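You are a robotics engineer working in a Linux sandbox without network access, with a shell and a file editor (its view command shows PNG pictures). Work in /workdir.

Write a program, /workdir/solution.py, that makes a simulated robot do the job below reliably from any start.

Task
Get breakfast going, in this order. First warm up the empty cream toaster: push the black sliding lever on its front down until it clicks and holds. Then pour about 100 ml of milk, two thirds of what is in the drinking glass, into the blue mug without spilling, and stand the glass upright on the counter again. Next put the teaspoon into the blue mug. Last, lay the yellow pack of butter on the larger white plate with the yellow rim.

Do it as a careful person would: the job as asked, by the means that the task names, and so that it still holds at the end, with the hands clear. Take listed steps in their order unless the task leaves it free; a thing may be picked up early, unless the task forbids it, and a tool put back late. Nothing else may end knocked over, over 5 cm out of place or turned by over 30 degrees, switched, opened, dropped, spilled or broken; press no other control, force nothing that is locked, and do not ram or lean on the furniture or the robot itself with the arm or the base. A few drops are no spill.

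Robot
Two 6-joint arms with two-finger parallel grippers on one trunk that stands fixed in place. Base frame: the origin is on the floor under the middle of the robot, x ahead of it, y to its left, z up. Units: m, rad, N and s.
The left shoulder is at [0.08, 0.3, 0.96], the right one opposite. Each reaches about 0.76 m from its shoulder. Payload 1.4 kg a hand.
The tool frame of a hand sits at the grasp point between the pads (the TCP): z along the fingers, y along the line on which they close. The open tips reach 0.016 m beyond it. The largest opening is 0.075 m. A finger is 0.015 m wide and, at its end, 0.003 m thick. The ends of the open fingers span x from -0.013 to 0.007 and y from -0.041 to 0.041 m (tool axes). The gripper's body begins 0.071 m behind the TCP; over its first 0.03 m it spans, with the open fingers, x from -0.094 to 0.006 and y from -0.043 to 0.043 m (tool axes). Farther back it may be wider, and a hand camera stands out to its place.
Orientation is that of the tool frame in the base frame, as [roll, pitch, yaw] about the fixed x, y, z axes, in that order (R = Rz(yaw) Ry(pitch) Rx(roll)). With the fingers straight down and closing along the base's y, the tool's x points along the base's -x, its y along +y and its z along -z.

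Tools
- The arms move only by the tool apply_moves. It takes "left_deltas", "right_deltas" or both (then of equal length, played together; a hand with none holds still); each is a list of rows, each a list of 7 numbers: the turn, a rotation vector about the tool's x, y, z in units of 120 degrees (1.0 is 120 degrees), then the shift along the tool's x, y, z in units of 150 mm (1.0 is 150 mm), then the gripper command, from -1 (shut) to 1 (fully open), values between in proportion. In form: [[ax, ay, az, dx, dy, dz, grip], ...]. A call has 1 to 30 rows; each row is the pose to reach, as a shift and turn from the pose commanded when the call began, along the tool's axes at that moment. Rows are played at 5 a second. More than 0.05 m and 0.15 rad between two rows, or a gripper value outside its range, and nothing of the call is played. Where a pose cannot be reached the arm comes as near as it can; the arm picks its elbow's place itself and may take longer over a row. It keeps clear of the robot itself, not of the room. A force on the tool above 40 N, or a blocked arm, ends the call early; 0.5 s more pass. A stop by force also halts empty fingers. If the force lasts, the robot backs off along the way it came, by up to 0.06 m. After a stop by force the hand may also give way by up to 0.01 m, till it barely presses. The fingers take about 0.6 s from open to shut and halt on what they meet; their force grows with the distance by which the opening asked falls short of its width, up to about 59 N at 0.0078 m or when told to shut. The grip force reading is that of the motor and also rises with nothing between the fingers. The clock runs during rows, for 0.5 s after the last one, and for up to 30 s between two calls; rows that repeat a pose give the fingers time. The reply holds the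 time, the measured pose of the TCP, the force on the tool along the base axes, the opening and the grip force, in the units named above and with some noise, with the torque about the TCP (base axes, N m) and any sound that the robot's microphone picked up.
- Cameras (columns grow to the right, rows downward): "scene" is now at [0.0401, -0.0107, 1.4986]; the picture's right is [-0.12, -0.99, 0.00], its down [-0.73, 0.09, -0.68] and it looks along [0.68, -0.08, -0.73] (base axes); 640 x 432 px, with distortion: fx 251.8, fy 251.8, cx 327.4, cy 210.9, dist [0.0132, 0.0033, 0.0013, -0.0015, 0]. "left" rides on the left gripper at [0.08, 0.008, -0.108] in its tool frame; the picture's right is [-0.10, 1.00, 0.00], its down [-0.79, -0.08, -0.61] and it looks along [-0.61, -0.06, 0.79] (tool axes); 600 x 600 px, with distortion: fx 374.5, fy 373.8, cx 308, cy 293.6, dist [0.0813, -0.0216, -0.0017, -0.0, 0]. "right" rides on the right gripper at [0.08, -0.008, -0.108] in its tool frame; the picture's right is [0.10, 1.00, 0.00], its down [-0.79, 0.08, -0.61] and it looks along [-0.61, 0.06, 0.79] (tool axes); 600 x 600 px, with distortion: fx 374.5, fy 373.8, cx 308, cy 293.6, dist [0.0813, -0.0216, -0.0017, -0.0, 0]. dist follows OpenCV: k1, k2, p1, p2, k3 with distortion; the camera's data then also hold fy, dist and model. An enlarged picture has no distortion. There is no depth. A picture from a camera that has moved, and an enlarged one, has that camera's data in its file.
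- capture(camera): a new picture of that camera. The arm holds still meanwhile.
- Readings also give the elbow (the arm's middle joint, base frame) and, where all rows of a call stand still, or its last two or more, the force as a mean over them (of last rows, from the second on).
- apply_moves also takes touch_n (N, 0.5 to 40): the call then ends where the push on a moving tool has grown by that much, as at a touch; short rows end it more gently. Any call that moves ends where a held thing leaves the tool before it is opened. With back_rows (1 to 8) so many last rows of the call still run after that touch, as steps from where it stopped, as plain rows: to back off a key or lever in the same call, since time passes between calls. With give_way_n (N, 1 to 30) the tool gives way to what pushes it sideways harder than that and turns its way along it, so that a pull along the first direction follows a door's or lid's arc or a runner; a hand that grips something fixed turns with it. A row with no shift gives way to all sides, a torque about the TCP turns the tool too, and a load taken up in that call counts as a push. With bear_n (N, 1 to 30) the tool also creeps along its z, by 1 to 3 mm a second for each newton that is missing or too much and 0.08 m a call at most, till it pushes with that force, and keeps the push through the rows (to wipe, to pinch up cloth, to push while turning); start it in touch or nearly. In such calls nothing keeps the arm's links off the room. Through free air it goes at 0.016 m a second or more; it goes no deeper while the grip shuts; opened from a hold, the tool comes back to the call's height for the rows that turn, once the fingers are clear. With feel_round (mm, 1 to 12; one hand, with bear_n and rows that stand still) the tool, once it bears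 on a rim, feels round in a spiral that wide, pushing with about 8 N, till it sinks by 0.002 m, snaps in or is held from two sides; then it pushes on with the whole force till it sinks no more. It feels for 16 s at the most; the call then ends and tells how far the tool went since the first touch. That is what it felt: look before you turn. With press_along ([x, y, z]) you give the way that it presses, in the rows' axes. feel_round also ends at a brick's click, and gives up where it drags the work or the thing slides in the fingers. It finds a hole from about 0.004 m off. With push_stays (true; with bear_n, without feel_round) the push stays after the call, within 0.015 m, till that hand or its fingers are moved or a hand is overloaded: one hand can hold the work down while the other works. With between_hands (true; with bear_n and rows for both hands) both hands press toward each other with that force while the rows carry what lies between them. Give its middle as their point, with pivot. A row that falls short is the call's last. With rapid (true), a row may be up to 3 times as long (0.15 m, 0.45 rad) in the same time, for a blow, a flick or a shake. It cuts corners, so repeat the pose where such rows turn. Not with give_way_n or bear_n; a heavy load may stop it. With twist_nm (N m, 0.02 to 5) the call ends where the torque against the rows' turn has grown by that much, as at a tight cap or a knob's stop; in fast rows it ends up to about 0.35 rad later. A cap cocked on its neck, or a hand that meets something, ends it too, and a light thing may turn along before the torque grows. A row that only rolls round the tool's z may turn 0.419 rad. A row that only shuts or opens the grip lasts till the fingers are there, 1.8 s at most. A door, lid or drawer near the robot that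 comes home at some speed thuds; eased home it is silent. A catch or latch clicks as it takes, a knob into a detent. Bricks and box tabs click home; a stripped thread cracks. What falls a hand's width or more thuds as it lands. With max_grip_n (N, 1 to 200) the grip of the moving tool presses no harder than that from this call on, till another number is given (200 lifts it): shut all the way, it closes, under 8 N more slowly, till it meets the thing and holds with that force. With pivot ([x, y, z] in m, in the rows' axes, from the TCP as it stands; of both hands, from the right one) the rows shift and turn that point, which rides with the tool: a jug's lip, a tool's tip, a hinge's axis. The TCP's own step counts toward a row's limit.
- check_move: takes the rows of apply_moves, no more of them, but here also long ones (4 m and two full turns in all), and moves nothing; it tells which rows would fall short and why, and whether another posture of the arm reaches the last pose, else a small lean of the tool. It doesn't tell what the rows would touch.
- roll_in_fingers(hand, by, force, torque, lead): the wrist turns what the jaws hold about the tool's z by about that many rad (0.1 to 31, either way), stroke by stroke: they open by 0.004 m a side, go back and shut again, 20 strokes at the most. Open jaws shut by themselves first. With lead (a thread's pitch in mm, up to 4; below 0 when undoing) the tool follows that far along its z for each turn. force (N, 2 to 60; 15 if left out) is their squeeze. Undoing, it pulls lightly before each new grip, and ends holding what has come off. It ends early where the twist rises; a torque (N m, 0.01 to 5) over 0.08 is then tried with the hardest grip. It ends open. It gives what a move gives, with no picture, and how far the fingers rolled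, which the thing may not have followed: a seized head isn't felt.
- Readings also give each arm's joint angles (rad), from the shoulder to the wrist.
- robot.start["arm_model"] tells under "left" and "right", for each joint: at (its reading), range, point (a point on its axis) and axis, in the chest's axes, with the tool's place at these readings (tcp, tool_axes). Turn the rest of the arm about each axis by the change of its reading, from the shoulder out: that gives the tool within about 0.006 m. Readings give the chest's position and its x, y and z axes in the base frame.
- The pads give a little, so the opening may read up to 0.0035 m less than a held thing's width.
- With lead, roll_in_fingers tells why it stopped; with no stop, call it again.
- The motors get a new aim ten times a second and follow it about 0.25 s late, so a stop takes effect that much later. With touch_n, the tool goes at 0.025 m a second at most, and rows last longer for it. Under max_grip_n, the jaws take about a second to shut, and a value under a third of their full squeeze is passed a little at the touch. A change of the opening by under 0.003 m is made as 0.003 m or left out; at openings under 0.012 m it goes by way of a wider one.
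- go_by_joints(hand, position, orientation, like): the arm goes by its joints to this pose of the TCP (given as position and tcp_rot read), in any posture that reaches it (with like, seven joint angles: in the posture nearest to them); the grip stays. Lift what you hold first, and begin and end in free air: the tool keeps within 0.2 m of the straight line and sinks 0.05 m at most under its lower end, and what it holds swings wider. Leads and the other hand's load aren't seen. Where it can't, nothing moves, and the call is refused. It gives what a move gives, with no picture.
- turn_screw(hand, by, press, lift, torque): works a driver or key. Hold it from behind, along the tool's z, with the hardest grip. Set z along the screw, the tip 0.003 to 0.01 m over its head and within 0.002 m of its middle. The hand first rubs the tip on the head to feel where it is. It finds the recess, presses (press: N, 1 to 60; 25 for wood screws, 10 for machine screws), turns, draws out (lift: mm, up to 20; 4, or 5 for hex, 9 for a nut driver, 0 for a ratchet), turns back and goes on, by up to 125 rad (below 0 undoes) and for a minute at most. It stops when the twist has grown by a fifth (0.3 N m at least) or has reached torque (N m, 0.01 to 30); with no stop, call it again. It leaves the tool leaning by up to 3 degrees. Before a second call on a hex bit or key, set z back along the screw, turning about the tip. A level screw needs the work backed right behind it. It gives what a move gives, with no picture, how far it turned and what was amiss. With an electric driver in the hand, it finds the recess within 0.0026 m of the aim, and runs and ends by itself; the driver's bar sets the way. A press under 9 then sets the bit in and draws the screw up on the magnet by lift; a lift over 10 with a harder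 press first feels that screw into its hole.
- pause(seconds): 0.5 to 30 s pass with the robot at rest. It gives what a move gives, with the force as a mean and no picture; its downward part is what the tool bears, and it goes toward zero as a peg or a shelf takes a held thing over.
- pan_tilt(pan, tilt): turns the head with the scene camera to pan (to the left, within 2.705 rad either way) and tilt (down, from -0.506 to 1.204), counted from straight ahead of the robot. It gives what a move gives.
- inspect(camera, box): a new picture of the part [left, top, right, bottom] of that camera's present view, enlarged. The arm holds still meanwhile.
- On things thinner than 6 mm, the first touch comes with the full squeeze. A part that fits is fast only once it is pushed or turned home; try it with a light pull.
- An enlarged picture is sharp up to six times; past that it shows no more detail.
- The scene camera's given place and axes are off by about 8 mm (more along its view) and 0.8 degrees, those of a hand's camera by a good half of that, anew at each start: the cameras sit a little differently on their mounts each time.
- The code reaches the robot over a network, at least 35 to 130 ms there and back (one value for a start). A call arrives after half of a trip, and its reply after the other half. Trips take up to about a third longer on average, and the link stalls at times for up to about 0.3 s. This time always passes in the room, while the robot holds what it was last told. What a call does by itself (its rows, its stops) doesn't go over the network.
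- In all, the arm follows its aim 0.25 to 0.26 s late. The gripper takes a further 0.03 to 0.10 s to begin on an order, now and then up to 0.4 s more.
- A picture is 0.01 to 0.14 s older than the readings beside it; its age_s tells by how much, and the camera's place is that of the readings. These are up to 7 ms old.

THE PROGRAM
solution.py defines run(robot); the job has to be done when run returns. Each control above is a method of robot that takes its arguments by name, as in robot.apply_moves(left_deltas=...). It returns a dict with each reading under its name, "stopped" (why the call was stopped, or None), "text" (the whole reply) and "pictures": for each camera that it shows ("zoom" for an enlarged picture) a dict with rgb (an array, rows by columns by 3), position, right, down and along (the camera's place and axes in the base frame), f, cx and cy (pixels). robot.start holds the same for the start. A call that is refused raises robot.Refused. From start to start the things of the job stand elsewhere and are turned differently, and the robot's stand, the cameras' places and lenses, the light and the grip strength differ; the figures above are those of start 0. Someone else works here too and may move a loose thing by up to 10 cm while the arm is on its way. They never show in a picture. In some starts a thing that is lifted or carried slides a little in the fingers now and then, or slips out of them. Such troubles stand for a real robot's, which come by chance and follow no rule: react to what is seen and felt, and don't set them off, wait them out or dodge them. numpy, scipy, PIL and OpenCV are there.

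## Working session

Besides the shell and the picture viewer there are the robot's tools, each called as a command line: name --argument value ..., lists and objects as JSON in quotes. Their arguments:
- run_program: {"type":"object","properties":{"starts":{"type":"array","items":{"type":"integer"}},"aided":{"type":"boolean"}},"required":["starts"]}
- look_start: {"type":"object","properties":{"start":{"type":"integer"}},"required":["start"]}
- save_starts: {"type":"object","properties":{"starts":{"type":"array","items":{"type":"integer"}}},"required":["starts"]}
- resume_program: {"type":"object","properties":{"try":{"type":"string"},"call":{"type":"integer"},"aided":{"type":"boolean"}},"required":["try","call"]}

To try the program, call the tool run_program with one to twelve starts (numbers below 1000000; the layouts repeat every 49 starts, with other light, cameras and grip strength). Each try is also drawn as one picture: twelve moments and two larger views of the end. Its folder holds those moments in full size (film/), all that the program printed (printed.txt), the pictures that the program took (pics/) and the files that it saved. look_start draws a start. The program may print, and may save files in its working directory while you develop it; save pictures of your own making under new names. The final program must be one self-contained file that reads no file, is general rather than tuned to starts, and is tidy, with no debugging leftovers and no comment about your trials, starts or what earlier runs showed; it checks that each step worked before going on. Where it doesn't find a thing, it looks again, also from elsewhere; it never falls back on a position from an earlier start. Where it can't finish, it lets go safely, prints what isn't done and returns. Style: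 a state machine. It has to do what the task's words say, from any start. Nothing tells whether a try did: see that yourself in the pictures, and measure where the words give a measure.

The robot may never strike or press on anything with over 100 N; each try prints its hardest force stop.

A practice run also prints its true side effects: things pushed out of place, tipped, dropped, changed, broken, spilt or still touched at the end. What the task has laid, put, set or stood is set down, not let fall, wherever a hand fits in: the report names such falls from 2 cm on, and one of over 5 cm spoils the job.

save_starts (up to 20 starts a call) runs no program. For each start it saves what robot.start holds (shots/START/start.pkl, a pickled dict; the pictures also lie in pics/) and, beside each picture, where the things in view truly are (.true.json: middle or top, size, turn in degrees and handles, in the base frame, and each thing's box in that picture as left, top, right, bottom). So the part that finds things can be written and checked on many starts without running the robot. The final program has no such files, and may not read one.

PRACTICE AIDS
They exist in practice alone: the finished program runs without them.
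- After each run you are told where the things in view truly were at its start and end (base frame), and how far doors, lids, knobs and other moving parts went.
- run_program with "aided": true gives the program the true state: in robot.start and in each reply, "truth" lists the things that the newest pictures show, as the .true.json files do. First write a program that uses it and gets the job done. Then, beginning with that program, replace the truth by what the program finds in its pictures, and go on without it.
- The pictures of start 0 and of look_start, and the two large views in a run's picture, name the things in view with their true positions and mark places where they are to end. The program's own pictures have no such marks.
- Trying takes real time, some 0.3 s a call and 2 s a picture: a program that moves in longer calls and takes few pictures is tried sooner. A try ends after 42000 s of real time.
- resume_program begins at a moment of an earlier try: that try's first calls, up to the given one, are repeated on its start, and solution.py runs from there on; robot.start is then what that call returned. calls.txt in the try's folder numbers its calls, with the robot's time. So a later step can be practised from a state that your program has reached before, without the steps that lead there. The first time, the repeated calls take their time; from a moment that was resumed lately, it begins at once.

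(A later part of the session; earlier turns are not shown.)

```bash
cd /workdir; cat src/21_spoon.py src/22_solids.py
```

```text
def spoon_outline(grow=0.0):
    """Short lines round the handle and round the bowl, in the spoon's frame: x toward the bowl, origin on the counter."""
    along = np.linspace(SPOON_HANDLE[0, 0], SPOON_HANDLE[-1, 0] - grow, 31)
    height, half = (np.interp(along, SPOON_HANDLE[:, 0], SPOON_HANDLE[:, k]) for k in (1, 2))
    left, right = (np.column_stack([along, side * (half + grow), height]) for side in (1, -1))
    bowl = circle(1, 0, 44)[np.arange(-20, 21)] * [SPOON_BOWL[3] + grow, SPOON_BOWL[2] + grow, 0] + [SPOON_BOWL[0], 0, SPOON_BOWL[1]]
    handle = np.concatenate([left[::-1], np.linspace(left[0], right[0], 5)[1:-1] - (grow, 0, 0), right])
    return [np.stack([line[:-1], line[1:]], 1) for line in (handle, bowl)]


def sharpness(view):
    """Polished steel shows much finer detail than the stone does."""
    grey = blur(view.grey, 0.6)
    detail = np.abs(grey - blur(grey, 1.3)) / (blur(grey, 12) + 10)
    printed = cv2.dilate((blur((view.tint("yellow") > 0.4).astype(np.float32), 4) > 0.45).astype(np.uint8), np.ones((9, 9)))
    return np.tanh(blur(detail, 0.8) / 0.05) * (printed == 0)


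def steel(view):
    """For each pixel: its sharpness, the cosine and sine of twice the angle at which its edge runs, and whether it is free."""
    x, y = (ndimage.gaussian_filter(np.log(view.grey + 20), 0.7, order=order) for order in ((0, 1), (1, 0)))
    power = x * x + y * y + 0.012 ** 2
    return np.float32(np.dstack([sharpness(view), (y * y - x * x) / power, -2 * x * y / power, np.ones_like(x)]) * view.free[..., None])


def spoon_match(view, cues, frame, outlines=(spoon_outline(), spoon_outline(0.007))):
    """How much the handle and the bowl stand out from what is round them."""
    def level(lines, share):
        ends = view.project(carry(frame, lines))
        sharp, cosine, sine, free = sample(cues, ends.mean(1)).T
        twice = 2 * bearing(ends[:, 1] - ends[:, 0])
        return (sharp + share * (cosine * np.cos(twice) + sine * np.sin(twice))).sum() / max(free.sum(), 0.6 * len(lines)) / 2

    return np.array([level(on, 1.0) - level(off, 0.5) for on, off in zip(*outlines)])


def fit_spoon(view, frame_at, seeds, steps):
    """The frame that shows a spoon best, of those near the seeds, and how clearly it does."""
    sizes = (max(0.0015 / view.pixel_size(frame_at(seeds[0])[:3, 3]), 1.5), 0.8)
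    cues, found = [blur(steel(view), size) for size in sizes], []
    for x in seeds:
        for image, step in zip(cues, (3, 1)):
            x = simplex(lambda x: -np.sort(spoon_match(view, image, frame_at(x))) @ (0.7, 0.3), x, step * np.array(steps)).x
        found.append((frame_at(x), spoon_match(view, cues[-1], frame_at(x)).min()))
    return max(found, key=lambda fit: fit[1])


def find_spoon(view, near, reach, lift=0.0):
    """The frame of the spoon that lies within reach of a point, and how clearly it shows."""
    grid, rim = Grid(np.array(near[:2]) - reach - 0.1, np.array(near[:2]) + reach + 0.1, 0.002), 50
    layer = grid.draw(view, blur(sharpness(view) * np.float32(view.free), 0.002 / view.pixel_size(near)), lift + 0.008)[0]
    size, (handle, bowl) = np.array(grid.shape) - 2 * rim, spoon_outline(-0.003)
    parts = np.array_split(handle[1:30:2, 0] * (1, 0, 1), 3) + np.array_split(bowl[::2, 0], 4)
    around, seeds = np.concatenate(spoon_outline(0.011))[::3, 0], []
    for yaw in degrees(0, 355, 5):
        def mean_at(points):
            seen = view.drop(view.project(carry(lying([*near[:2], yaw], lift), points)), lift + 0.008) - near
            return np.mean([layer[i:i + size[0], j:j + size[1]] for i, j in np.int32(np.round(seen[:, :2] / grid.cell).clip(-rim, rim)) + rim], 0)

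        values = np.array([mean_at(part) for part in parts])
        score = values.mean(0) + values.min(0) - 2 * mean_at(around)
        seeds.append((score.max(), *grid.place(np.array(np.unravel_index(score.argmax(), score.shape)) + rim)[:2], yaw))
    return fit_spoon(view, lambda x: lying(x, lift), [seed[1:] for seed in sorted(seeds, reverse=True)[:8]], (0.001, 0.001, 0.015))

def hull_of(pixels):
    """The convex hull's corners, and the outward normals of the sides that begin at them."""
    corners = pixels[cv2.convexHull(pixels.astype(np.float32), returnPoints=False).ravel()]
    sides = np.roll(corners, -1, 0) - corners
    return corners, unit(np.column_stack([sides[:, 1], -sides[:, 0]]) + 1e-9)


def fit_solid(view, shape, x, scale, strength, reaches=(0.016, 0.008, 0.004, 0.002)):
    """Moves a convex solid, given by its points shape(x), till its outline lies on the picture's edges.

    Returns x and the share of the outline that is borne out."""
    x, share = np.array(x, float), 0.0
    for reach in reaches:
        points = shape(x)
        if ((points - view.eye) @ view.T[:3, 2]).min() < 0.02:
            return x, 0.0
        corners, normals = hull_of(view.project(points))
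        ends = np.vstack([corners, corners[:1]])
        run = np.concatenate([[0], np.cumsum(np.linalg.norm(np.diff(ends, axis=0), axis=1))])
        at = (np.arange(120) + 0.5) / 120 * run[-1]
        spots = np.column_stack([np.interp(at, run, ends[:, k]) for k in (0, 1)])
        normals = normals[np.searchsorted(run, at) - 1]
        metre = 1 / view.pixel_size(points.mean(0))
        offsets = np.arange(-reach * metre - 8, reach * metre + 2.1, 0.5)
        lines = spots[:, None] + offsets[:, None] * normals[:, None]
        edge = (strength(lines) * view.shows(lines + 2 * normals[:, None]) * view.shows(lines))[:, 16:-4]
        visible = view.shows(spots + 3 * normals)
        found = visible & (edge.max(1) > 1)
        edge = edge * np.exp(-0.5 * (offsets[16:-4] / (reach * metre)) ** 2)
        hits = lines[np.arange(120), 16 + edge.argmax(1)][found]
        if len(hits) < 20:
            return x, 0.0

        def misfit(step):
            corners, normals = hull_of(view.project(shape(x + step * scale)))
            return np.concatenate([(hits @ normals.T - (corners * normals).sum(1)).max(1) / (reach * metre / 4), 0.3 * step])

        best = optimize.least_squares(misfit, np.zeros(len(x)), loss="cauchy", max_nfev=15, diff_step=1e-3)
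        x = x + best.x * scale
        share = (np.abs(best.fun[:len(hits)]) * reach / 4 < 0.0012).sum() / max(visible.sum(), 80)
    return x, share


def falling(image, least):
    """Edge strength for fit_solid: the image's value drops on the way out."""
    return lambda lines: -ndimage.gaussian_filter1d(sample(image, lines), 2, order=1, axis=1) / least


def thick_spots(view, mask, height, least, most):
    """Middles of the parts of a mask whose inscribed circle has a radius within these bounds."""
    depth = cv2.distanceTransform(np.pad(mask.astype(np.uint8), 1), cv2.DIST_L2, 5)[1:-1, 1:-1]
    spots = []
    for _ in range(8):
        _, radius, _, middle = cv2.minMaxLoc(depth)
        place = view.drop(middle, height)
        if radius < 4:
            break
        if least < radius * view.pixel_size(place) < most and 0.3 < place[0] < 0.95 and abs(place[1]) < 0.8:
            spots.append(place[:2])
        cv2.circle(depth, middle, int(1.6 * radius), 0, -1)
    return spots


def filled(mask):
    """The mask with the holes of its parts closed."""
    return ndimage.binary_fill_holes(cv2.morphologyEx(mask.astype(np.uint8), cv2.MORPH_CLOSE, np.ones((5, 5))))


def mug_shape(x):
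    return np.vstack([circle(MUG_RADIUS - 0.002, 0.002, 40), circle(MUG_RADIUS, MUG_HEIGHT - 0.001, 40)]) + on_counter(x)


def find_mug(view, hints=()):
    """The blue mug's foot, and the bearings that its handle may have."""
    tint = view.tint("blue")
    blue = (tint > 0.27) & view.free
    seeds = [foot[:2] for foot in hints]
    for part in blobs(blue, 400)[:2]:
        body = cv2.fillConvexPoly(np.zeros(blue.shape, np.uint8), cv2.convexHull(pixels_of(part).astype(np.int32)), 1)
        seeds += thick_spots(view, body, MUG_HEIGHT / 2, 0.02, 0.07)[:1]
    found = [fit_solid(view, mug_shape, seed, 0.02, falling(tint, 0.02)) for seed in seeds]
    found = [(x, share) for x, share in found if share and blue[view.silhouette(mug_shape(x)) & view.free].mean() > 0.3]
    x, share = max(found, key=lambda f: f[1], default=(None, 0))
    if share < 0.45:
        return None
    return on_counter(x), handle_bearings(view, x, blue)


def handle_bearings(view, foot, blue):
    """The bearings that the mug's handle may have: one where it stands out from the body, else all those that don't."""
    loop = [(0.052, 0.068), (0.06, 0.068), (0.068, 0.065), (0.075, 0.056), (0.075, 0.044), (0.07, 0.033), (0.06, 0.025), (0.052, 0.023)]
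    pixels = view.project(np.stack([circle(*spot, 36) for spot in loop], 1) + on_counter(foot))
    telling = sample((view.free & ~view.silhouette(mug_shape(foot), 2)).astype(np.float32), pixels) > 0.99
    hit = sample(cv2.dilate(blue.astype(np.float32), np.ones((5, 5))), pixels) > 0.5
    score = (telling * np.where(hit, 1, -1)).sum(1)
    bearings = np.arange(36) * np.pi / 18
    return bearings[score >= (score.max() if score.max() >= 2 else -1)]


def butter_points(rounding=0.004):
    """The pack's rounded corners in the frame of its underside."""
    signs, ways = np.column_stack(combinations(*[[-1, 1]] * 3)), unit(np.column_stack(combinations(*[[0, 1]] * 3))[1:-1])
    return (signs[:, None] * (BUTTER / 2 - rounding + (rounding - 0.0003) * ways)).reshape(-1, 3) + BUTTER[2] / 2 * UP


def find_butter(view, lift=0.0):
    """The frame of the butter's underside: x along its length."""
    tint = view.tint("yellow")
    yellow = cv2.morphologyEx(((tint > 0.4) & view.free).astype(np.uint8), cv2.MORPH_CLOSE, np.ones((5, 5)))
    for hole in blobs(filled(yellow) & (yellow == 0), 1):
        if hole.sum() * view.pixel_size(view.drop(pixels_of(hole).mean(0), 0.04)) ** 2 < 0.0015:
            yellow[hole] = 1
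    corners = butter_points() + lift * UP
    shape, edge, found = lambda x: carry(lying(x), corners), falling(tint, 0.025), []
    for seed in thick_spots(view, yellow, lift + BUTTER[2] / 2, 0.017, 0.06)[:3]:
        for yaw in np.radians([0, 45, 90, 135]):
            found.append(fit_solid(view, shape, [*seed, yaw], np.array([0.02, 0.02, 0.5]), edge, (0.02, 0.016, 0.008, 0.004, 0.002)))
    x, share = max(found, key=lambda f: f[1], default=(None, 0))
    return (lying(x, lift), share) if share > 0.55 else None


def milk_shape(depth):
    """The column of milk in the frame of the glass's foot."""
    return np.vstack([circle(BORE, GLASS_FLOOR, 40), circle(BORE + BORE_TAPER * depth, GLASS_FLOOR + depth, 40)])


def first_edge(view):
    """Edge strength for fit_solid: the first change of colour on the way out of an even patch."""
    image = view.rgb.astype(np.float32)

    def strength(lines):
        values = sample(image, lines)
        change = np.linalg.norm(ndimage.gaussian_filter1d(values, 2, order=1, axis=1), axis=-1)
        behind = np.roll(ndimage.uniform_filter1d(change, 10, axis=1), 10, axis=1)
        return np.sqrt(np.maximum(change / (behind + 1.0) - 1, 0))

    return strength


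def find_glass(view, hints=()):
    """The glass's foot and the depth of the milk in it."""
    grey = blur(view.grey, 1.0)
    rough = np.sqrt(np.maximum(blur(grey ** 2, 3) - blur(grey, 3) ** 2, 0)) / (blur(grey, 3) + 1)
    colour = blur(view.rgb.astype(np.float32), 2)
    pale = (np.ptp(colour, axis=-1) < 0.28 * colour.max(-1)) & (grey > 0.9 * np.median(grey)) & view.free
    even = filled(cv2.morphologyEx((pale & (rough < 0.06)).astype(np.uint8), cv2.MORPH_CLOSE, np.ones((9, 9))) & pale)
    shape, found = lambda x: milk_shape(abs(x[2])) + on_counter(x), []
    seeds = [[*seed, depth] for seed in thick_spots(view, even, 0.035, 0.012, 0.042) for depth in (0.025, 0.055)]
    for seed in [[*foot[:2], depth] for foot, depth in hints] + seeds:
        x, share = fit_solid(view, shape, seed, 0.02, first_edge(view), (0.012, 0.008, 0.004, 0.002))
        if share > 0.4 and 0.004 < x[2] < 0.09:
            inside = view.silhouette(shape(x)) & view.free
            under = view.silhouette(shape(x) - 0.012 * UP) & ~view.silhouette(shape(x) - 0.003 * UP)
            found.append((share * pale[inside].sum() ** 2 / (inside.sum() + 1) ** 2 * (1 - even[under].sum() / (under.sum() + 1)), *x))
    best = max(found, default=(0,))
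    return (on_counter(best[1:]), best[3], best[0]) if best[0] > 0.45 else None


def refit_glass(view, frame, axis, depth):
    """The frame of a held glass that may have slid, or turned about the fingers' axis, and the depth of its milk."""
    def moved(x):
        hinge = pose(frame[:3, 3] + 0.06 * frame[:3, 2])
        return shifted(hinge @ pose(R=turn(axis * x[3])) @ inverse(hinge) @ frame, x[:3])

    def shape(x):
        T, points = moved(x), milk_shape(abs(x[4]))
        points[40:, 2] -= points[40:, :2] @ T[2, :2] / T[2, 2]
        return carry(T, points)

    scale, edge = np.array([0.005, 0.005, 0.01, 0.04, 0.02]), first_edge(view)
    seeds = [[0, 0, -slid, 0, guess] for slid in (0, 0.012) for guess in (depth, depth + 0.012, depth / 2)]
    x, share = max((fit_solid(view, shape, seed, scale, edge, (0.012, 0.008, 0.004, 0.002)) for seed in seeds), key=lambda fit: fit[1])
    return (moved(x), abs(x[4]), share) if share > 0.6 else None
```

```bash
cd /workdir; cat src/23_toaster.py src/30_kin.py src/40_room.py
```

```text
def toaster_marks():
    """For the slot, the dial and the button: points on them and on the cream beside them. The toaster's x is out of its front."""
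    marks = [([[0, 0, h] for h in heights], [[0, y, h] for h in heights for y in (-0.008, 0.008)]) for heights in ((0.1, 0.11), (0.118, 0.126))]
    ring = circle(1, 0, 8)[:, [2, 0, 1]]
    marks.append((0.008 * ring + [0.001, 0.0295, 0.037], 0.017 * ring[:5] + [0, 0.0295, 0.037]))
    marks.append((0.003 * ring + [0, -0.030, 0.037], 0.011 * ring + [0, -0.030, 0.037]))
    return marks


def contrast_of(view, image, marks, T):
    """How much darker each mark is than what is beside it, with the marks carried by the frames T."""
    levels = [[sample(image, view.project(carry(T, points))) for points in mark] for mark in marks]
    return np.array([(np.sort(light)[..., :3].mean(-1) - dark.mean(-1)) / (light.mean(-1) + 20) for dark, light in levels])


def find_toaster(view):
    """The frame on the counter under the slot of the toaster's lever."""
    marks, image = toaster_marks(), blur(view.grey, 1.0)
    x, y, yaw = combinations(np.arange(0.5, 0.86, 0.005), np.arange(-0.1, 0.5, 0.003), degrees(150, 210, 20))
    frames = pose(np.column_stack([x, y, np.full(len(x), COUNTER)]), turn(np.outer(yaw, UP)))
    contrast = contrast_of(view, blur(view.grey, 0.002 / view.pixel_size(on_counter((0.68, 0.2), 0.1))), marks, frames)
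    best = (contrast.min(0) + contrast.mean(0)).argmax()
    toaster, contrast = seat_toaster([view], frames[best])
    return toaster if contrast > 0.35 else None


def seat_toaster(views, toaster):
    """The toaster's frame that fits its marks best, and the contrast of the faintest one in the first view."""
    marks, x = toaster_marks(), np.array([*toaster[:2, 3], bearing(toaster[:3, 0])])
    for width in (0.004, 0.002):
        images = [blur(view.grey, width / view.pixel_size(toaster[:3, 3] + 0.1 * UP)) for view in views]
        shown = [[mark for mark in marks if view.shows(view.project(carry(toaster, mark[1]))).all()] or marks for view in views]
        cost = lambda x: -sum(contrast_of(*seen, lying(x)).sum() for seen in zip(views, images, shown))
        x = simplex(cost, x, [width, width, 0.1]).x
    return lying(x), contrast_of(views[0], views[0].grey, shown[0], lying(x)).min()


def lever_drop(view, toaster):
    """How far the lever is down, or None if it doesn't show."""
    drops = np.arange(-0.01, LEVER_TRAVEL + 0.012, 0.001)
    knob = [[x, y, LEVER_TOP + h] for y in (-0.01, 0.01) for x, h in ((0.002, -0.001), (0.01, -0.001), (0.018, -0.003), (0.02, -0.009))]
    beside = [[0.01, y, LEVER_TOP + h] for y in (-0.025, 0.025) for h in (0.002, -0.003, -0.008)]
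    contrast = contrast_of(view, view.grey, [(knob, beside)], pose(np.outer(-drops, UP)) @ toaster)[0]
    return np.median(drops[contrast > 0.9 * contrast.max()]) if contrast.max() > 0.3 else None

# ---------------------------------------------------------------- the arm's geometry
class Kinematics:
    """Closed-form kinematics of one arm, with its lengths taken from the robot's own model."""

    STIFFNESS = np.array([80, 80, 80, 11, 11, 11])  # N m / rad

    def __init__(self, model, chest):
        used = [0, 1, 3, 4, 5, 6]
        self.points, self.axes = np.array(model["point"])[used] + chest, unit(np.array(model["axis"])[used])
        self.at, self.range = np.array(model["at"])[used], np.array(model["range"])[used]
        self.home = pose(np.array(model["tcp"]) + chest, Rotation.from_matrix(np.array(model["tool_axes"]).T).as_matrix())
        P, R, tcp = self.points, self.home[:3, :3], self.home[:3, 3]
        self.base = np.array([P[0, 0], P[0, 1], P[1, 2]])
        self.offset = np.linalg.norm((P[1] - P[0])[:2])
        self.upper, self.fore = np.linalg.norm(P[2] - P[1]), np.linalg.norm(P[3] - P[2])
        self.wrist = np.array([(P[5] - tcp) @ R[:, 0], 0, (P[4] - tcp) @ R[:, 2]])
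        self.link = (tcp + R @ self.wrist - P[3]) @ R[:, 2]
        self.sign, self.zero = np.ones(6), np.zeros(6)
        plain = self.solve(self.home)[0]
        self.sign = np.sign([self.axes[0, 2], 1, -1, 1, self.axes[4] @ R[:, 0], self.axes[5] @ R[:, 2]])
        self.zero = self.at - self.sign * plain

    def solve(self, T):
        """Joint angles, spare reach, and points on the elbow, the forearm's end, the wrist and its motor."""
        x, y, z, tcp = (T[..., :3, k] for k in range(4))
        dot = lambda a, b: (a * b).sum(-1)
        wrist = tcp + self.wrist[0] * x + self.wrist[2] * z
        swing = bearing(wrist - self.base)
        out, side = heading(swing), heading(swing + np.pi / 2)
        dip = np.arctan2(-z[..., 2], dot(z, out))
        link = out * np.cos(dip)[..., None] - UP * np.sin(dip)[..., None]
        axis, knuckle = np.cross(side, link), wrist - self.link * link
        far, high = dot(knuckle - self.base, out) - self.offset, knuckle[..., 2] - self.base[2]
        a, b, span = self.upper, self.fore, np.hypot(far, high)
        lift = np.arctan2(high, far) + np.arccos(np.clip((a * a + span ** 2 - b * b) / (2 * a * span), -1, 1))
        bend = np.pi - np.arccos(np.clip((a * a + b * b - span ** 2) / (2 * a * b), -1, 1))
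        plain = np.stack([swing, -lift, -bend, dip + lift - bend, -np.arcsin(np.clip(dot(z, side), -1, 1)),
                          np.arctan2(-dot(y, axis), dot(x, axis))], -1)
        elbow = self.base + out * (self.offset + a * np.cos(lift))[..., None] + UP * (a * np.sin(lift))[..., None]
        return self.zero + self.sign * plain, a + b - span, np.stack([elbow, knuckle, wrist, wrist - 0.06 * axis], -2)

    def slack(self, T):
        """How far a pose is inside the arm's reach (m; 0.1 rad at a joint counts as 0.01 m)."""
        q, spare, _ = self.solve(T)
        return np.minimum(spare, 0.1 * np.minimum(q - self.range[:, 0], self.range[:, 1] - q).min(-1))

    def chain(self, q):
        """The tool's pose, and each joint's point and axis, at these joint angles."""
        T, joints = np.eye(4), []
        for point, axis, angle in zip(self.points, self.axes, q - self.at):
            joints.append((carry(T, point), T[:3, :3] @ axis))
            R = turn(axis * angle)
            T = T @ pose(point - R @ point, R)
        return T @ self.home, joints

    def bent(self, T, by):
        """The pose after the joints have turned by so much."""
        q = self.solve(T)[0]
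        return nudged(T, between(self.chain(q)[0], self.chain(q + by)[0]))

    def give(self, T, point, force):
        """How far the soft joints give to a force at a point of the tool."""
        return np.array([np.cross(axis, carry(T, point) - hinge) @ force for hinge, axis in self.chain(self.solve(T)[0])[1]]) / self.STIFFNESS


class PoseError:
    """A running estimate of how the hand's true pose differs from the motors' reading."""

    def __init__(self, kinematics):
        self.kinematics, self.state = kinematics, np.zeros(18)
        joints, hand, room = [0.007] * 3 + [0.035] * 3, [0.002] * 3 + [0.015] * 3, [0.012, 0.012, 0.004] + [0.006] * 3
        self.doubt = np.diag(np.square(joints + hand + room))

    def effects(self, T):
        tcp, R, zero = T[:3, 3], T[:3, :3], np.zeros(3)
        joints = self.kinematics.chain(self.kinematics.solve(T)[0])[1]
        spin = lambda point, axis: np.concatenate([np.cross(axis, tcp - point), axis])
        columns = [spin(*joint) for joint in joints]
        for point, axes in ((tcp, R.T), (on_counter((0.55, 0)), np.eye(3))):
            columns += [np.concatenate([axis, zero]) for axis in axes] + [spin(point, axis) for axis in axes]
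        return np.column_stack(columns)

    def true(self, read):
        return nudged(read, self.effects(read) @ self.state)

    def read(self, true):
        guess = true
        for _ in range(2):
            guess = nudged(true, -self.effects(guess) @ self.state)
        return guess

    def learn(self, read, true):
        self.doubt = self.doubt + np.diag(np.square([0.0] * 6 + [0.001] * 3 + [0.004] * 3 + [0.0] * 6))
        H = self.effects(read)
        gain = self.doubt @ H.T @ np.linalg.inv(H @ self.doubt @ H.T + np.diag(np.square([0.0003] * 3 + [0.0015] * 3)))
        self.state = self.state + gain @ (between(read, true) - H @ self.state)
        self.doubt = self.doubt - gain @ H @ self.doubt



# ---------------------------------------------------------------- what is in the way: each solid is a function that gives distances to it
def beyond(*excess):
    return np.sqrt(sum(np.maximum(e, 0) ** 2 for e in excess)) + np.minimum(np.maximum.reduce(excess), 0)


def block(T, low, high):
    middle, half = (np.array(high) + low) / 2, (np.array(high) - low) / 2
    return lambda p: beyond(*np.moveaxis(np.abs((p - T[:3, 3]) @ T[:3, :3] - middle) - half, -1, 0))


def turned(foot, profile):
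    """A round solid on the counter, from the distance to its profile."""
    return lambda p: profile(np.hypot(p[..., 0] - foot[0], p[..., 1] - foot[1]), p[..., 2] - COUNTER)


def union(*solids):
    return lambda p: np.minimum.reduce([solid(p) for solid in solids])


def plate_height(radius):
    return np.interp(radius, [0.08, PLATE_RADIUS], [PLATE_FLOOR, 0.018])


def plate_solid(centre):
    return turned(centre, lambda r, h: beyond(r - PLATE_RADIUS, h - plate_height(r)))


def glass_solid(foot):
    return turned(foot, lambda r, h: beyond(r - GLASS_RADIUS, h - GLASS_HEIGHT))


def mug_solid(foot, handles):
    cup = turned(foot, lambda r, h: np.minimum(beyond(np.abs(r - MUG_RADIUS + 0.002) - 0.002, h - MUG_HEIGHT), beyond(r - MUG_RADIUS, h - MUG_FLOOR)))
    return union(cup, *[block(lying([*foot[:2], angle]), (MUG_RADIUS, -0.012, 0.015), (0.081, 0.012, 0.074)) for angle in handles])


def butter_solid(frame):
    return block(frame, BUTTER * (-0.5, -0.5, 0), BUTTER * (0.5, 0.5, 1))


def spoon_solid(frame):
    return block(frame, (-0.07, -0.014, 0), (0.07, 0.014, 0.014))


def toaster_solid(frame):
    body = block(frame, (-TOASTER[0] + 0.025, -TOASTER[1] / 2 + 0.025, 0), (-0.025, TOASTER[1] / 2 - 0.025, TOASTER[2] - 0.025))
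    return union(lambda p: body(p) - 0.025, block(frame, (0, -0.04, 0.024), (0.013, 0.042, 0.05)))


def lever_solid(toaster, drop):
    return block(toaster, (0, -0.018, LEVER_TOP - drop - 0.012), (LEVER_OUT, 0.018, LEVER_TOP - drop))


class Room(dict):
    """The solids by name."""

    def without(self, *names):
        return Room({name: solid for name, solid in self.items() if name not in names})

    def distance(self, points):
        return union(*self.values())(points)

    def clutter(self, counter_map):
        """Whatever else stands on the counter: the columns that hide the stone from the head and are no known solid."""
        grid, eye = Grid((0.3, -0.85), (1.0, 0.6), 0.01), counter_map.eye
        levels, feet = np.arange(32)[:, None, None, None] * grid.cell, grid.points()
        shadows = eye + (feet + levels * UP - eye) * (eye[2] - COUNTER) / (eye[2] - COUNTER - levels)
        stone = counter_map.bare(shadows)
        known = self.without("counter").distance(feet + (eye - feet) * levels[:20] / (eye[2] - COUNTER)).min(0) < 0.015
        on_top = np.maximum.accumulate(ndimage.binary_opening(stone[0], np.ones((1, 5))), axis=0)
        columns = np.minimum.accumulate(~stone, axis=0) & on_top & ~known
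        columns = ndimage.binary_opening(columns, np.ones((3, 3, 3)))
        field = (ndimage.distance_transform_edt(~columns) - 1) * grid.cell if columns.any() else np.ones(columns.shape)
        return lambda p: ndimage.map_coordinates(field, np.moveaxis((p - on_counter(grid.low))[..., [2, 0, 1]], -1, 0) / grid.cell, order=1, cval=1.0)


def balls(points, radius):
    points = np.reshape(points, (-1, 3))
    return np.column_stack([points, np.full(len(points), radius)])


def carried(T, shape):
    return np.column_stack([carry(T, shape[:, :3]), shape[:, 3]])


def finger_points(opening, side):
    depths = np.linspace(FINGER[0, 0], FINGER[-1, 0], 9)
    front, back, thickness = (np.interp(-depths, -FINGER[:, 0], FINGER[:, k]) for k in (1, 2, 3))
    return np.concatenate([np.column_stack([front + (back - front) * across, side * (opening / 2 + out * thickness), depths])
                           for across, out in ((0, 0), (0, 1), (0.5, 0), (0.5, 1), (1, 0), (1, 1))])


def hand_balls(opening):
    """The hand as balls in the tool frame. They grow with their distance from the tips, as the doubt about their place does."""
    body = np.column_stack(combinations(np.linspace(-0.079, -0.009, 4), np.linspace(-0.032, 0.032, 4), [-0.086]))
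    hand = np.vstack([balls([finger_points(opening, side) for side in (-1, 1)], 0), balls(body, 0.016),
                      balls([[-0.044, 0, z] for z in (-0.12, -0.15)], 0.033), balls([[x, 0, -0.115] for x in (0.01, 0.035, 0.06)], 0.008),
                      balls([[0.09, y, -0.122] for y in (-0.008, 0.008)], 0.016)])
    hand[:, 3] += 0.04 * np.maximum(np.hypot(hand[:, 0], hand[:, 2]) - 0.03, 0)
    return hand


def gap(T, shape, room):
    """How far a shape of balls, carried by each of the poses, stays from the room's solids."""
    return (room.distance(carry(T, shape[:, :3])) - shape[:, 3]).min(-1)
```

```bash
cd /workdir; cat src/50_arm.py
```

```text
# ---------------------------------------------------------------- moving
def rows_along(path, step):
    """Lists of poses for the calls that follow a path, at most `step` (m) apart, setting off and coming to rest gently."""
    moves = np.array([between(a, b) for a, b in zip(path, path[1:])])
    lengths = np.maximum(np.linalg.norm(moves[:, :3], axis=1), np.linalg.norm(moves[:, 3:], axis=1) / 3.5) + 1e-9
    run = np.concatenate([[0], np.cumsum(lengths)])
    calls = int(np.ceil(run[-1] / step / 24))
    count = int(np.ceil(run[-1] / step / calls)) + 2
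    pace = np.minimum(np.minimum(np.arange(count) + 1, count - np.arange(count)), 3)
    for call in range(calls):
        places = np.interp((call + np.cumsum(pace) / pace.sum()) / calls * run[-1], run, np.arange(len(run)))
        poses = [nudged(path[k], (place - k) * moves[k]) for place in places for k in [min(int(place), len(moves) - 1)]]
        yield poses + poses[-1:]


class Load:
    """A held thing: its frame in the tool frame, the frame that it was taken from, its shape as balls and its weight (N)."""

    def __init__(self, name, frame, home, shape, weight):
        self.name, self.frame, self.home, self.shape, self.weight = name, frame, home, shape, weight

    @property
    def balls(self):
        return carried(self.frame, self.shape)


def straight(first, last, count=6):
    return [nudged(first, share * between(first, last)) for share in np.linspace(0, 1, count)]


class Arm:
    """One arm, moved and read in the frame of the counter's map."""

    FAST, STEADY, SLOW = 0.03, 0.014, 0.005

    def __init__(self, robot, side):
        self.robot, self.side = robot, side
        self.kinematics = Kinematics(robot.start["arm_model"][side], np.array(robot.start["chest position"]))
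        self.error = PoseError(self.kinematics)
        self.note(robot.start)
        self.aim, self.asked = self.read, OPEN
        self.given_mount = self.mount = inverse(self.read) @ View(robot.start["pictures"][side]).T
        self.calibrated, self.load = False, None

    def note(self, reply):
        self.read = pose(reply[f"{self.side}_position"], Rotation.from_euler("xyz", reply[f"{self.side}_tcp_rot"]).as_matrix())
        self.opening, self.force = reply[f"{self.side}_opening"], np.array(reply[f"{self.side}_contact_force"])

    @property
    def pose(self):
        return self.error.true(self.read)

    def play(self, aims, touching=False, **options):
        """One call through poses as the motors read them. A stop is trouble unless a touch is expected."""
        moves = [inverse(self.aim) @ aim for aim in aims]
        rows = [[*turn_vector(move[:3, :3]) / np.radians(120), *move[:3, 3] / 0.15, 2 * self.asked / OPEN - 1] for move in moves]
        reply = self.robot.apply_moves(**{f"{self.side}_deltas": [[float(value) for value in row] for row in rows]}, **options)
        self.note(reply)
        astray = not touching and np.linalg.norm((aims[-1] - self.bearing_load(self.read))[:3, 3]) > 0.04
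        self.aim = self.bearing_load(self.read) if reply["stopped"] or astray else aims[-1]
        if reply["stopped"] and not touching:
            raise Trouble(f"the {self.side} arm was stopped: {reply['stopped']}")
        return reply

    def grip(self, opening, **options):
        self.asked = opening
        return self.play([self.aim] * 5, **options)

    def glide(self, aims, step):
        for poses in rows_along([self.aim, *aims], step):
            self.play(poses)

    def bearing_load(self, read):
        """What to ask for so that the hand, sagging under its load, comes to this reading."""
        if self.load is None:
            return read
        return self.kinematics.bent(read, self.kinematics.give(read, self.load.balls[:, :3].mean(0), self.load.weight * UP))

    def command(self, T):
        return self.bearing_load(self.error.read(T))

    def follow(self, path, step):
        self.glide([self.command(T) for T in path], step)

    def proceed(self, path, step):
        """Follows a path that begins at the present goal, and keeps the correction that was made there."""
        aims = [self.command(T) for T in path]
        self.glide([nudged(aim, between(aims[0], self.aim)) for aim in aims[1:]], step)

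    def urged(self, goal, share=1.0):
        """The present command, with what the joints lack of the goal added to it."""
        now, wanted = self.kinematics.solve(np.array([self.read, self.error.read(goal)]))[0]
        return self.kinematics.bent(self.aim, share * (wanted - now))

    def settle(self, goal, within):
        """Makes up for what friction leaves of the way to the goal."""
        for _ in range(4):
            miss = between(self.read, self.error.read(goal))
            if max(np.linalg.norm(miss[:3]), 0.12 * np.linalg.norm(miss[3:])) < within:
                return
            if np.linalg.norm(miss[:3]) > 0.025 or np.linalg.norm(miss[3:]) > 0.12:
                raise Trouble(f"the {self.side} arm is held up")
            self.play([self.urged(goal, 0.8)] * 2)

    def go(self, goal, step, within=None):
        self.follow([goal], step)
        if within:
            self.settle(goal, within)

    def parts(self):
        """The arm as convex parts, each a set of points."""
        corners = np.column_stack(combinations(*[[-1, 1]] * 3))
        hand = [finger_points(self.opening, -1), finger_points(self.opening, 1), RAIL,
                corners * (0.03, 0.03, 0.05) + (-0.044, 0, -0.15), corners * (0.06, 0.014, 0.012) + (0.045, 0, -0.12)]
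        joints = [self.kinematics.base, *self.kinematics.solve(self.pose)[2]]
        hand += [self.load.balls[:, :3]] if self.load else []
        return [carry(self.pose, part) for part in hand] + [np.vstack([0.04 * corners + a, 0.04 * corners + b]) for a, b in zip(joints, joints[1:])]

    def solid(self, T, opening):
        """The hand and the wrist at a pose, as a solid for the other arm to keep clear of."""
        shape = np.vstack([carried(T, hand_balls(opening)), balls(self.kinematics.solve(T)[2][1:], 0.045)])
        return lambda p: (distance.cdist(p.reshape(-1, 3), shape[:, :3]) - shape[:, 3]).min(1).reshape(p.shape[:-1]) - 0.003

    def gap(self, T, room, opening=None, load=None):
        """How far the arm, with the hand at each of these poses, stays from the room's solids."""
        shape = hand_balls(self.opening if opening is None else opening)
        joints = self.kinematics.solve(T)[2]
        forearm = [joints[..., :1, :] * share + joints[..., 1:2, :] * (1 - share) for share in (0.25, 0.5)]
        links = room.distance(np.concatenate([joints[..., 1:, :]] + forearm, -2)).min(-1) - 0.045
        return np.minimum(gap(T, shape if load is None else np.vstack([shape, load.balls]), room), links)

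    def route(self, stops, level):
        """Poses through the stops: by the joints, or straight where the load has to stay level."""
        path = [stops[0]]
        for first, last in zip(stops, stops[1:]):
            a, b = self.kinematics.solve(np.array([first, last]))[0]
            count = 2 + int(np.linalg.norm((last - first)[:3, 3]) / 0.02 + np.abs(b - a).max() / 0.15)
            if level:
                path += straight(first, last, count)[1:]
            else:
                path += [self.kinematics.chain(q)[0] for q in np.linspace(a, b, count)[1:-1]] + [last]

    def way(self, start, goal, room, level=False):
        """The shortest of some detours that keeps clear of the room, and by how much it misses the wanted clearance."""
        ends = self.gap(np.array([start, goal]), room, load=self.load)
        aside = lambda T, back, up: shifted(T, up * UP - back * heading(bearing(T[:3, 3] - self.kinematics.base)))
        middle = self.route([start, goal], level)
        middle, detours = middle[len(middle) // 2], [[]]
        for back, up in sorted(zip(*combinations([0, 0.05, 0.1, 0.18], [0, 0.04, 0.08, 0.13, 0.19])), key=lambda d: np.hypot(*d))[1:]:
            raised = [aside(T, back, up) for T in (start, middle, goal)]
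            detours += [raised[1:2], raised[:1], raised[2:], raised[::2]]
        best = (None, -np.inf)
        for stops in detours:
            if all(self.kinematics.slack(T) > 0.004 for T in stops):
                path = self.route([start, *stops, goal], level)
                apart = np.linalg.norm(path[:, None, :3, 3] - np.array([start, goal])[:, :3, 3], axis=-1)
                wanted = np.minimum((np.minimum(ends, 0.02) - 0.003 + 0.2 * apart).min(1), 0.03)
                spare = (self.gap(path, room, load=self.load) - wanted).min()
                if spare > best[1] and self.kinematics.slack(path[1:]).min() > -0.001:
                    best = (path, spare)
                if best[1] >= 0:
                    break
        return best

    def travel(self, goal, room, step=FAST, level=False):
        path, spare = self.way(self.pose, goal, room, level)
        if spare < -0.015:
            raise Trouble(f"the {self.side} arm has no free way")
        self.follow(path[1:], step)

    def look(self, counter_map):
        """A view of the hand's camera. It also tells where the hand truly is, if it is located on the map."""
        view = View(self.robot.capture(camera=self.side)["pictures"][self.side])
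        self.read = view.T @ inverse(self.given_mount)
        view.T = self.mount
        view.hide([RAIL, finger_points(self.opening, -1), finger_points(self.opening, 1)], 3 if self.calibrated else 20)
        view.T = self.pose @ self.mount
        view.located = counter_map.locate(view)
        if view.located:
            self.error.learn(self.read, view.T @ inverse(self.mount))
        return view

    def calibrate(self, view):
        """Corrects the camera's mount from a view that shows the open fingertips against something light."""
        tips, seen = TIP + np.outer([-1, 1], [0, self.opening / 2 + 0.002, 0]), []
        for column, row in np.int32(view.project(tips, self.given_mount)):
            patch = cv2.resize(view.grey[row - 32:row + 48, column - 40:column + 40], None, fx=4, fy=4, interpolation=cv2.INTER_CUBIC)
            dark = cv2.morphologyEx((patch < np.mean(np.percentile(patch, (5, 90)))).astype(np.uint8), cv2.MORPH_OPEN, np.ones((9, 9)))
            finger = [pixels_of(part) for part in blobs(dark, 2000) if part[-1].any() and not part[0].any()]
            if not finger:
                return
            top = finger[0][:, 1].min()
            end = finger[0][finger[0][:, 1] < top + 40]
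            if np.ptp(end[:, 0]) > 80:
                return
            seen.append(np.array([end[end[:, 1] < top + 10, 0].mean() + 0.5, top]) / 4 - 0.5 + (column - 40, row - 32))
        misfit = lambda step: np.concatenate([(view.project(tips, nudged(self.given_mount, step)) - seen).ravel() / 0.4, step[:3] / 0.004, step[3:] / 0.008])
        best = optimize.least_squares(misfit, np.zeros(6), x_scale=0.01)
        if best.cost < 15:
            self.mount, self.calibrated = nudged(self.given_mount, best.x), True
            if view.located:
                self.error.learn(self.read, view.T @ inverse(self.mount))

    def choose(self, poses, cost, room, least, opening=None, load=None):
        """The index of the cheapest of these poses that is in reach and clear of the room, or None."""
        order = np.argsort(cost)
        order = order[self.kinematics.slack(poses[order]) > 0.008]
        for batch in np.array_split(order, len(order) // 100 + 1):
            free = batch[self.gap(poses[batch], room, opening, load) > least] if len(batch) else batch
            if len(free):
                return free[0]
        return None

    def vantage(self, point, room, dip, distance, rise=0.25, swing=0.0):
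        """A pose whose camera sees the point from about this distance, `rise` rad above the picture's middle."""
        swings, dips, far = combinations(degrees(-45, 45, 15), degrees(20, 85, 5), distance * np.array([1, 1.1, 1.25, 1.5]))
        R = tool_axes(bearing(point - self.kinematics.base) + swings, dips)
        spot = carry(self.mount, np.outer(far, [0, -np.sin(rise), np.cos(rise)]))
        poses = pose(point - np.einsum("nij,nj->ni", R, spot), R)
        best = self.choose(poses, np.abs(swings - swing) + np.abs(dips - dip) + 2 * (far / distance - 1), room, 0.02, OPEN, self.load)
        if best is None:
            raise Trouble(f"the {self.side} hand finds no place to look from")
        return poses[best]
```

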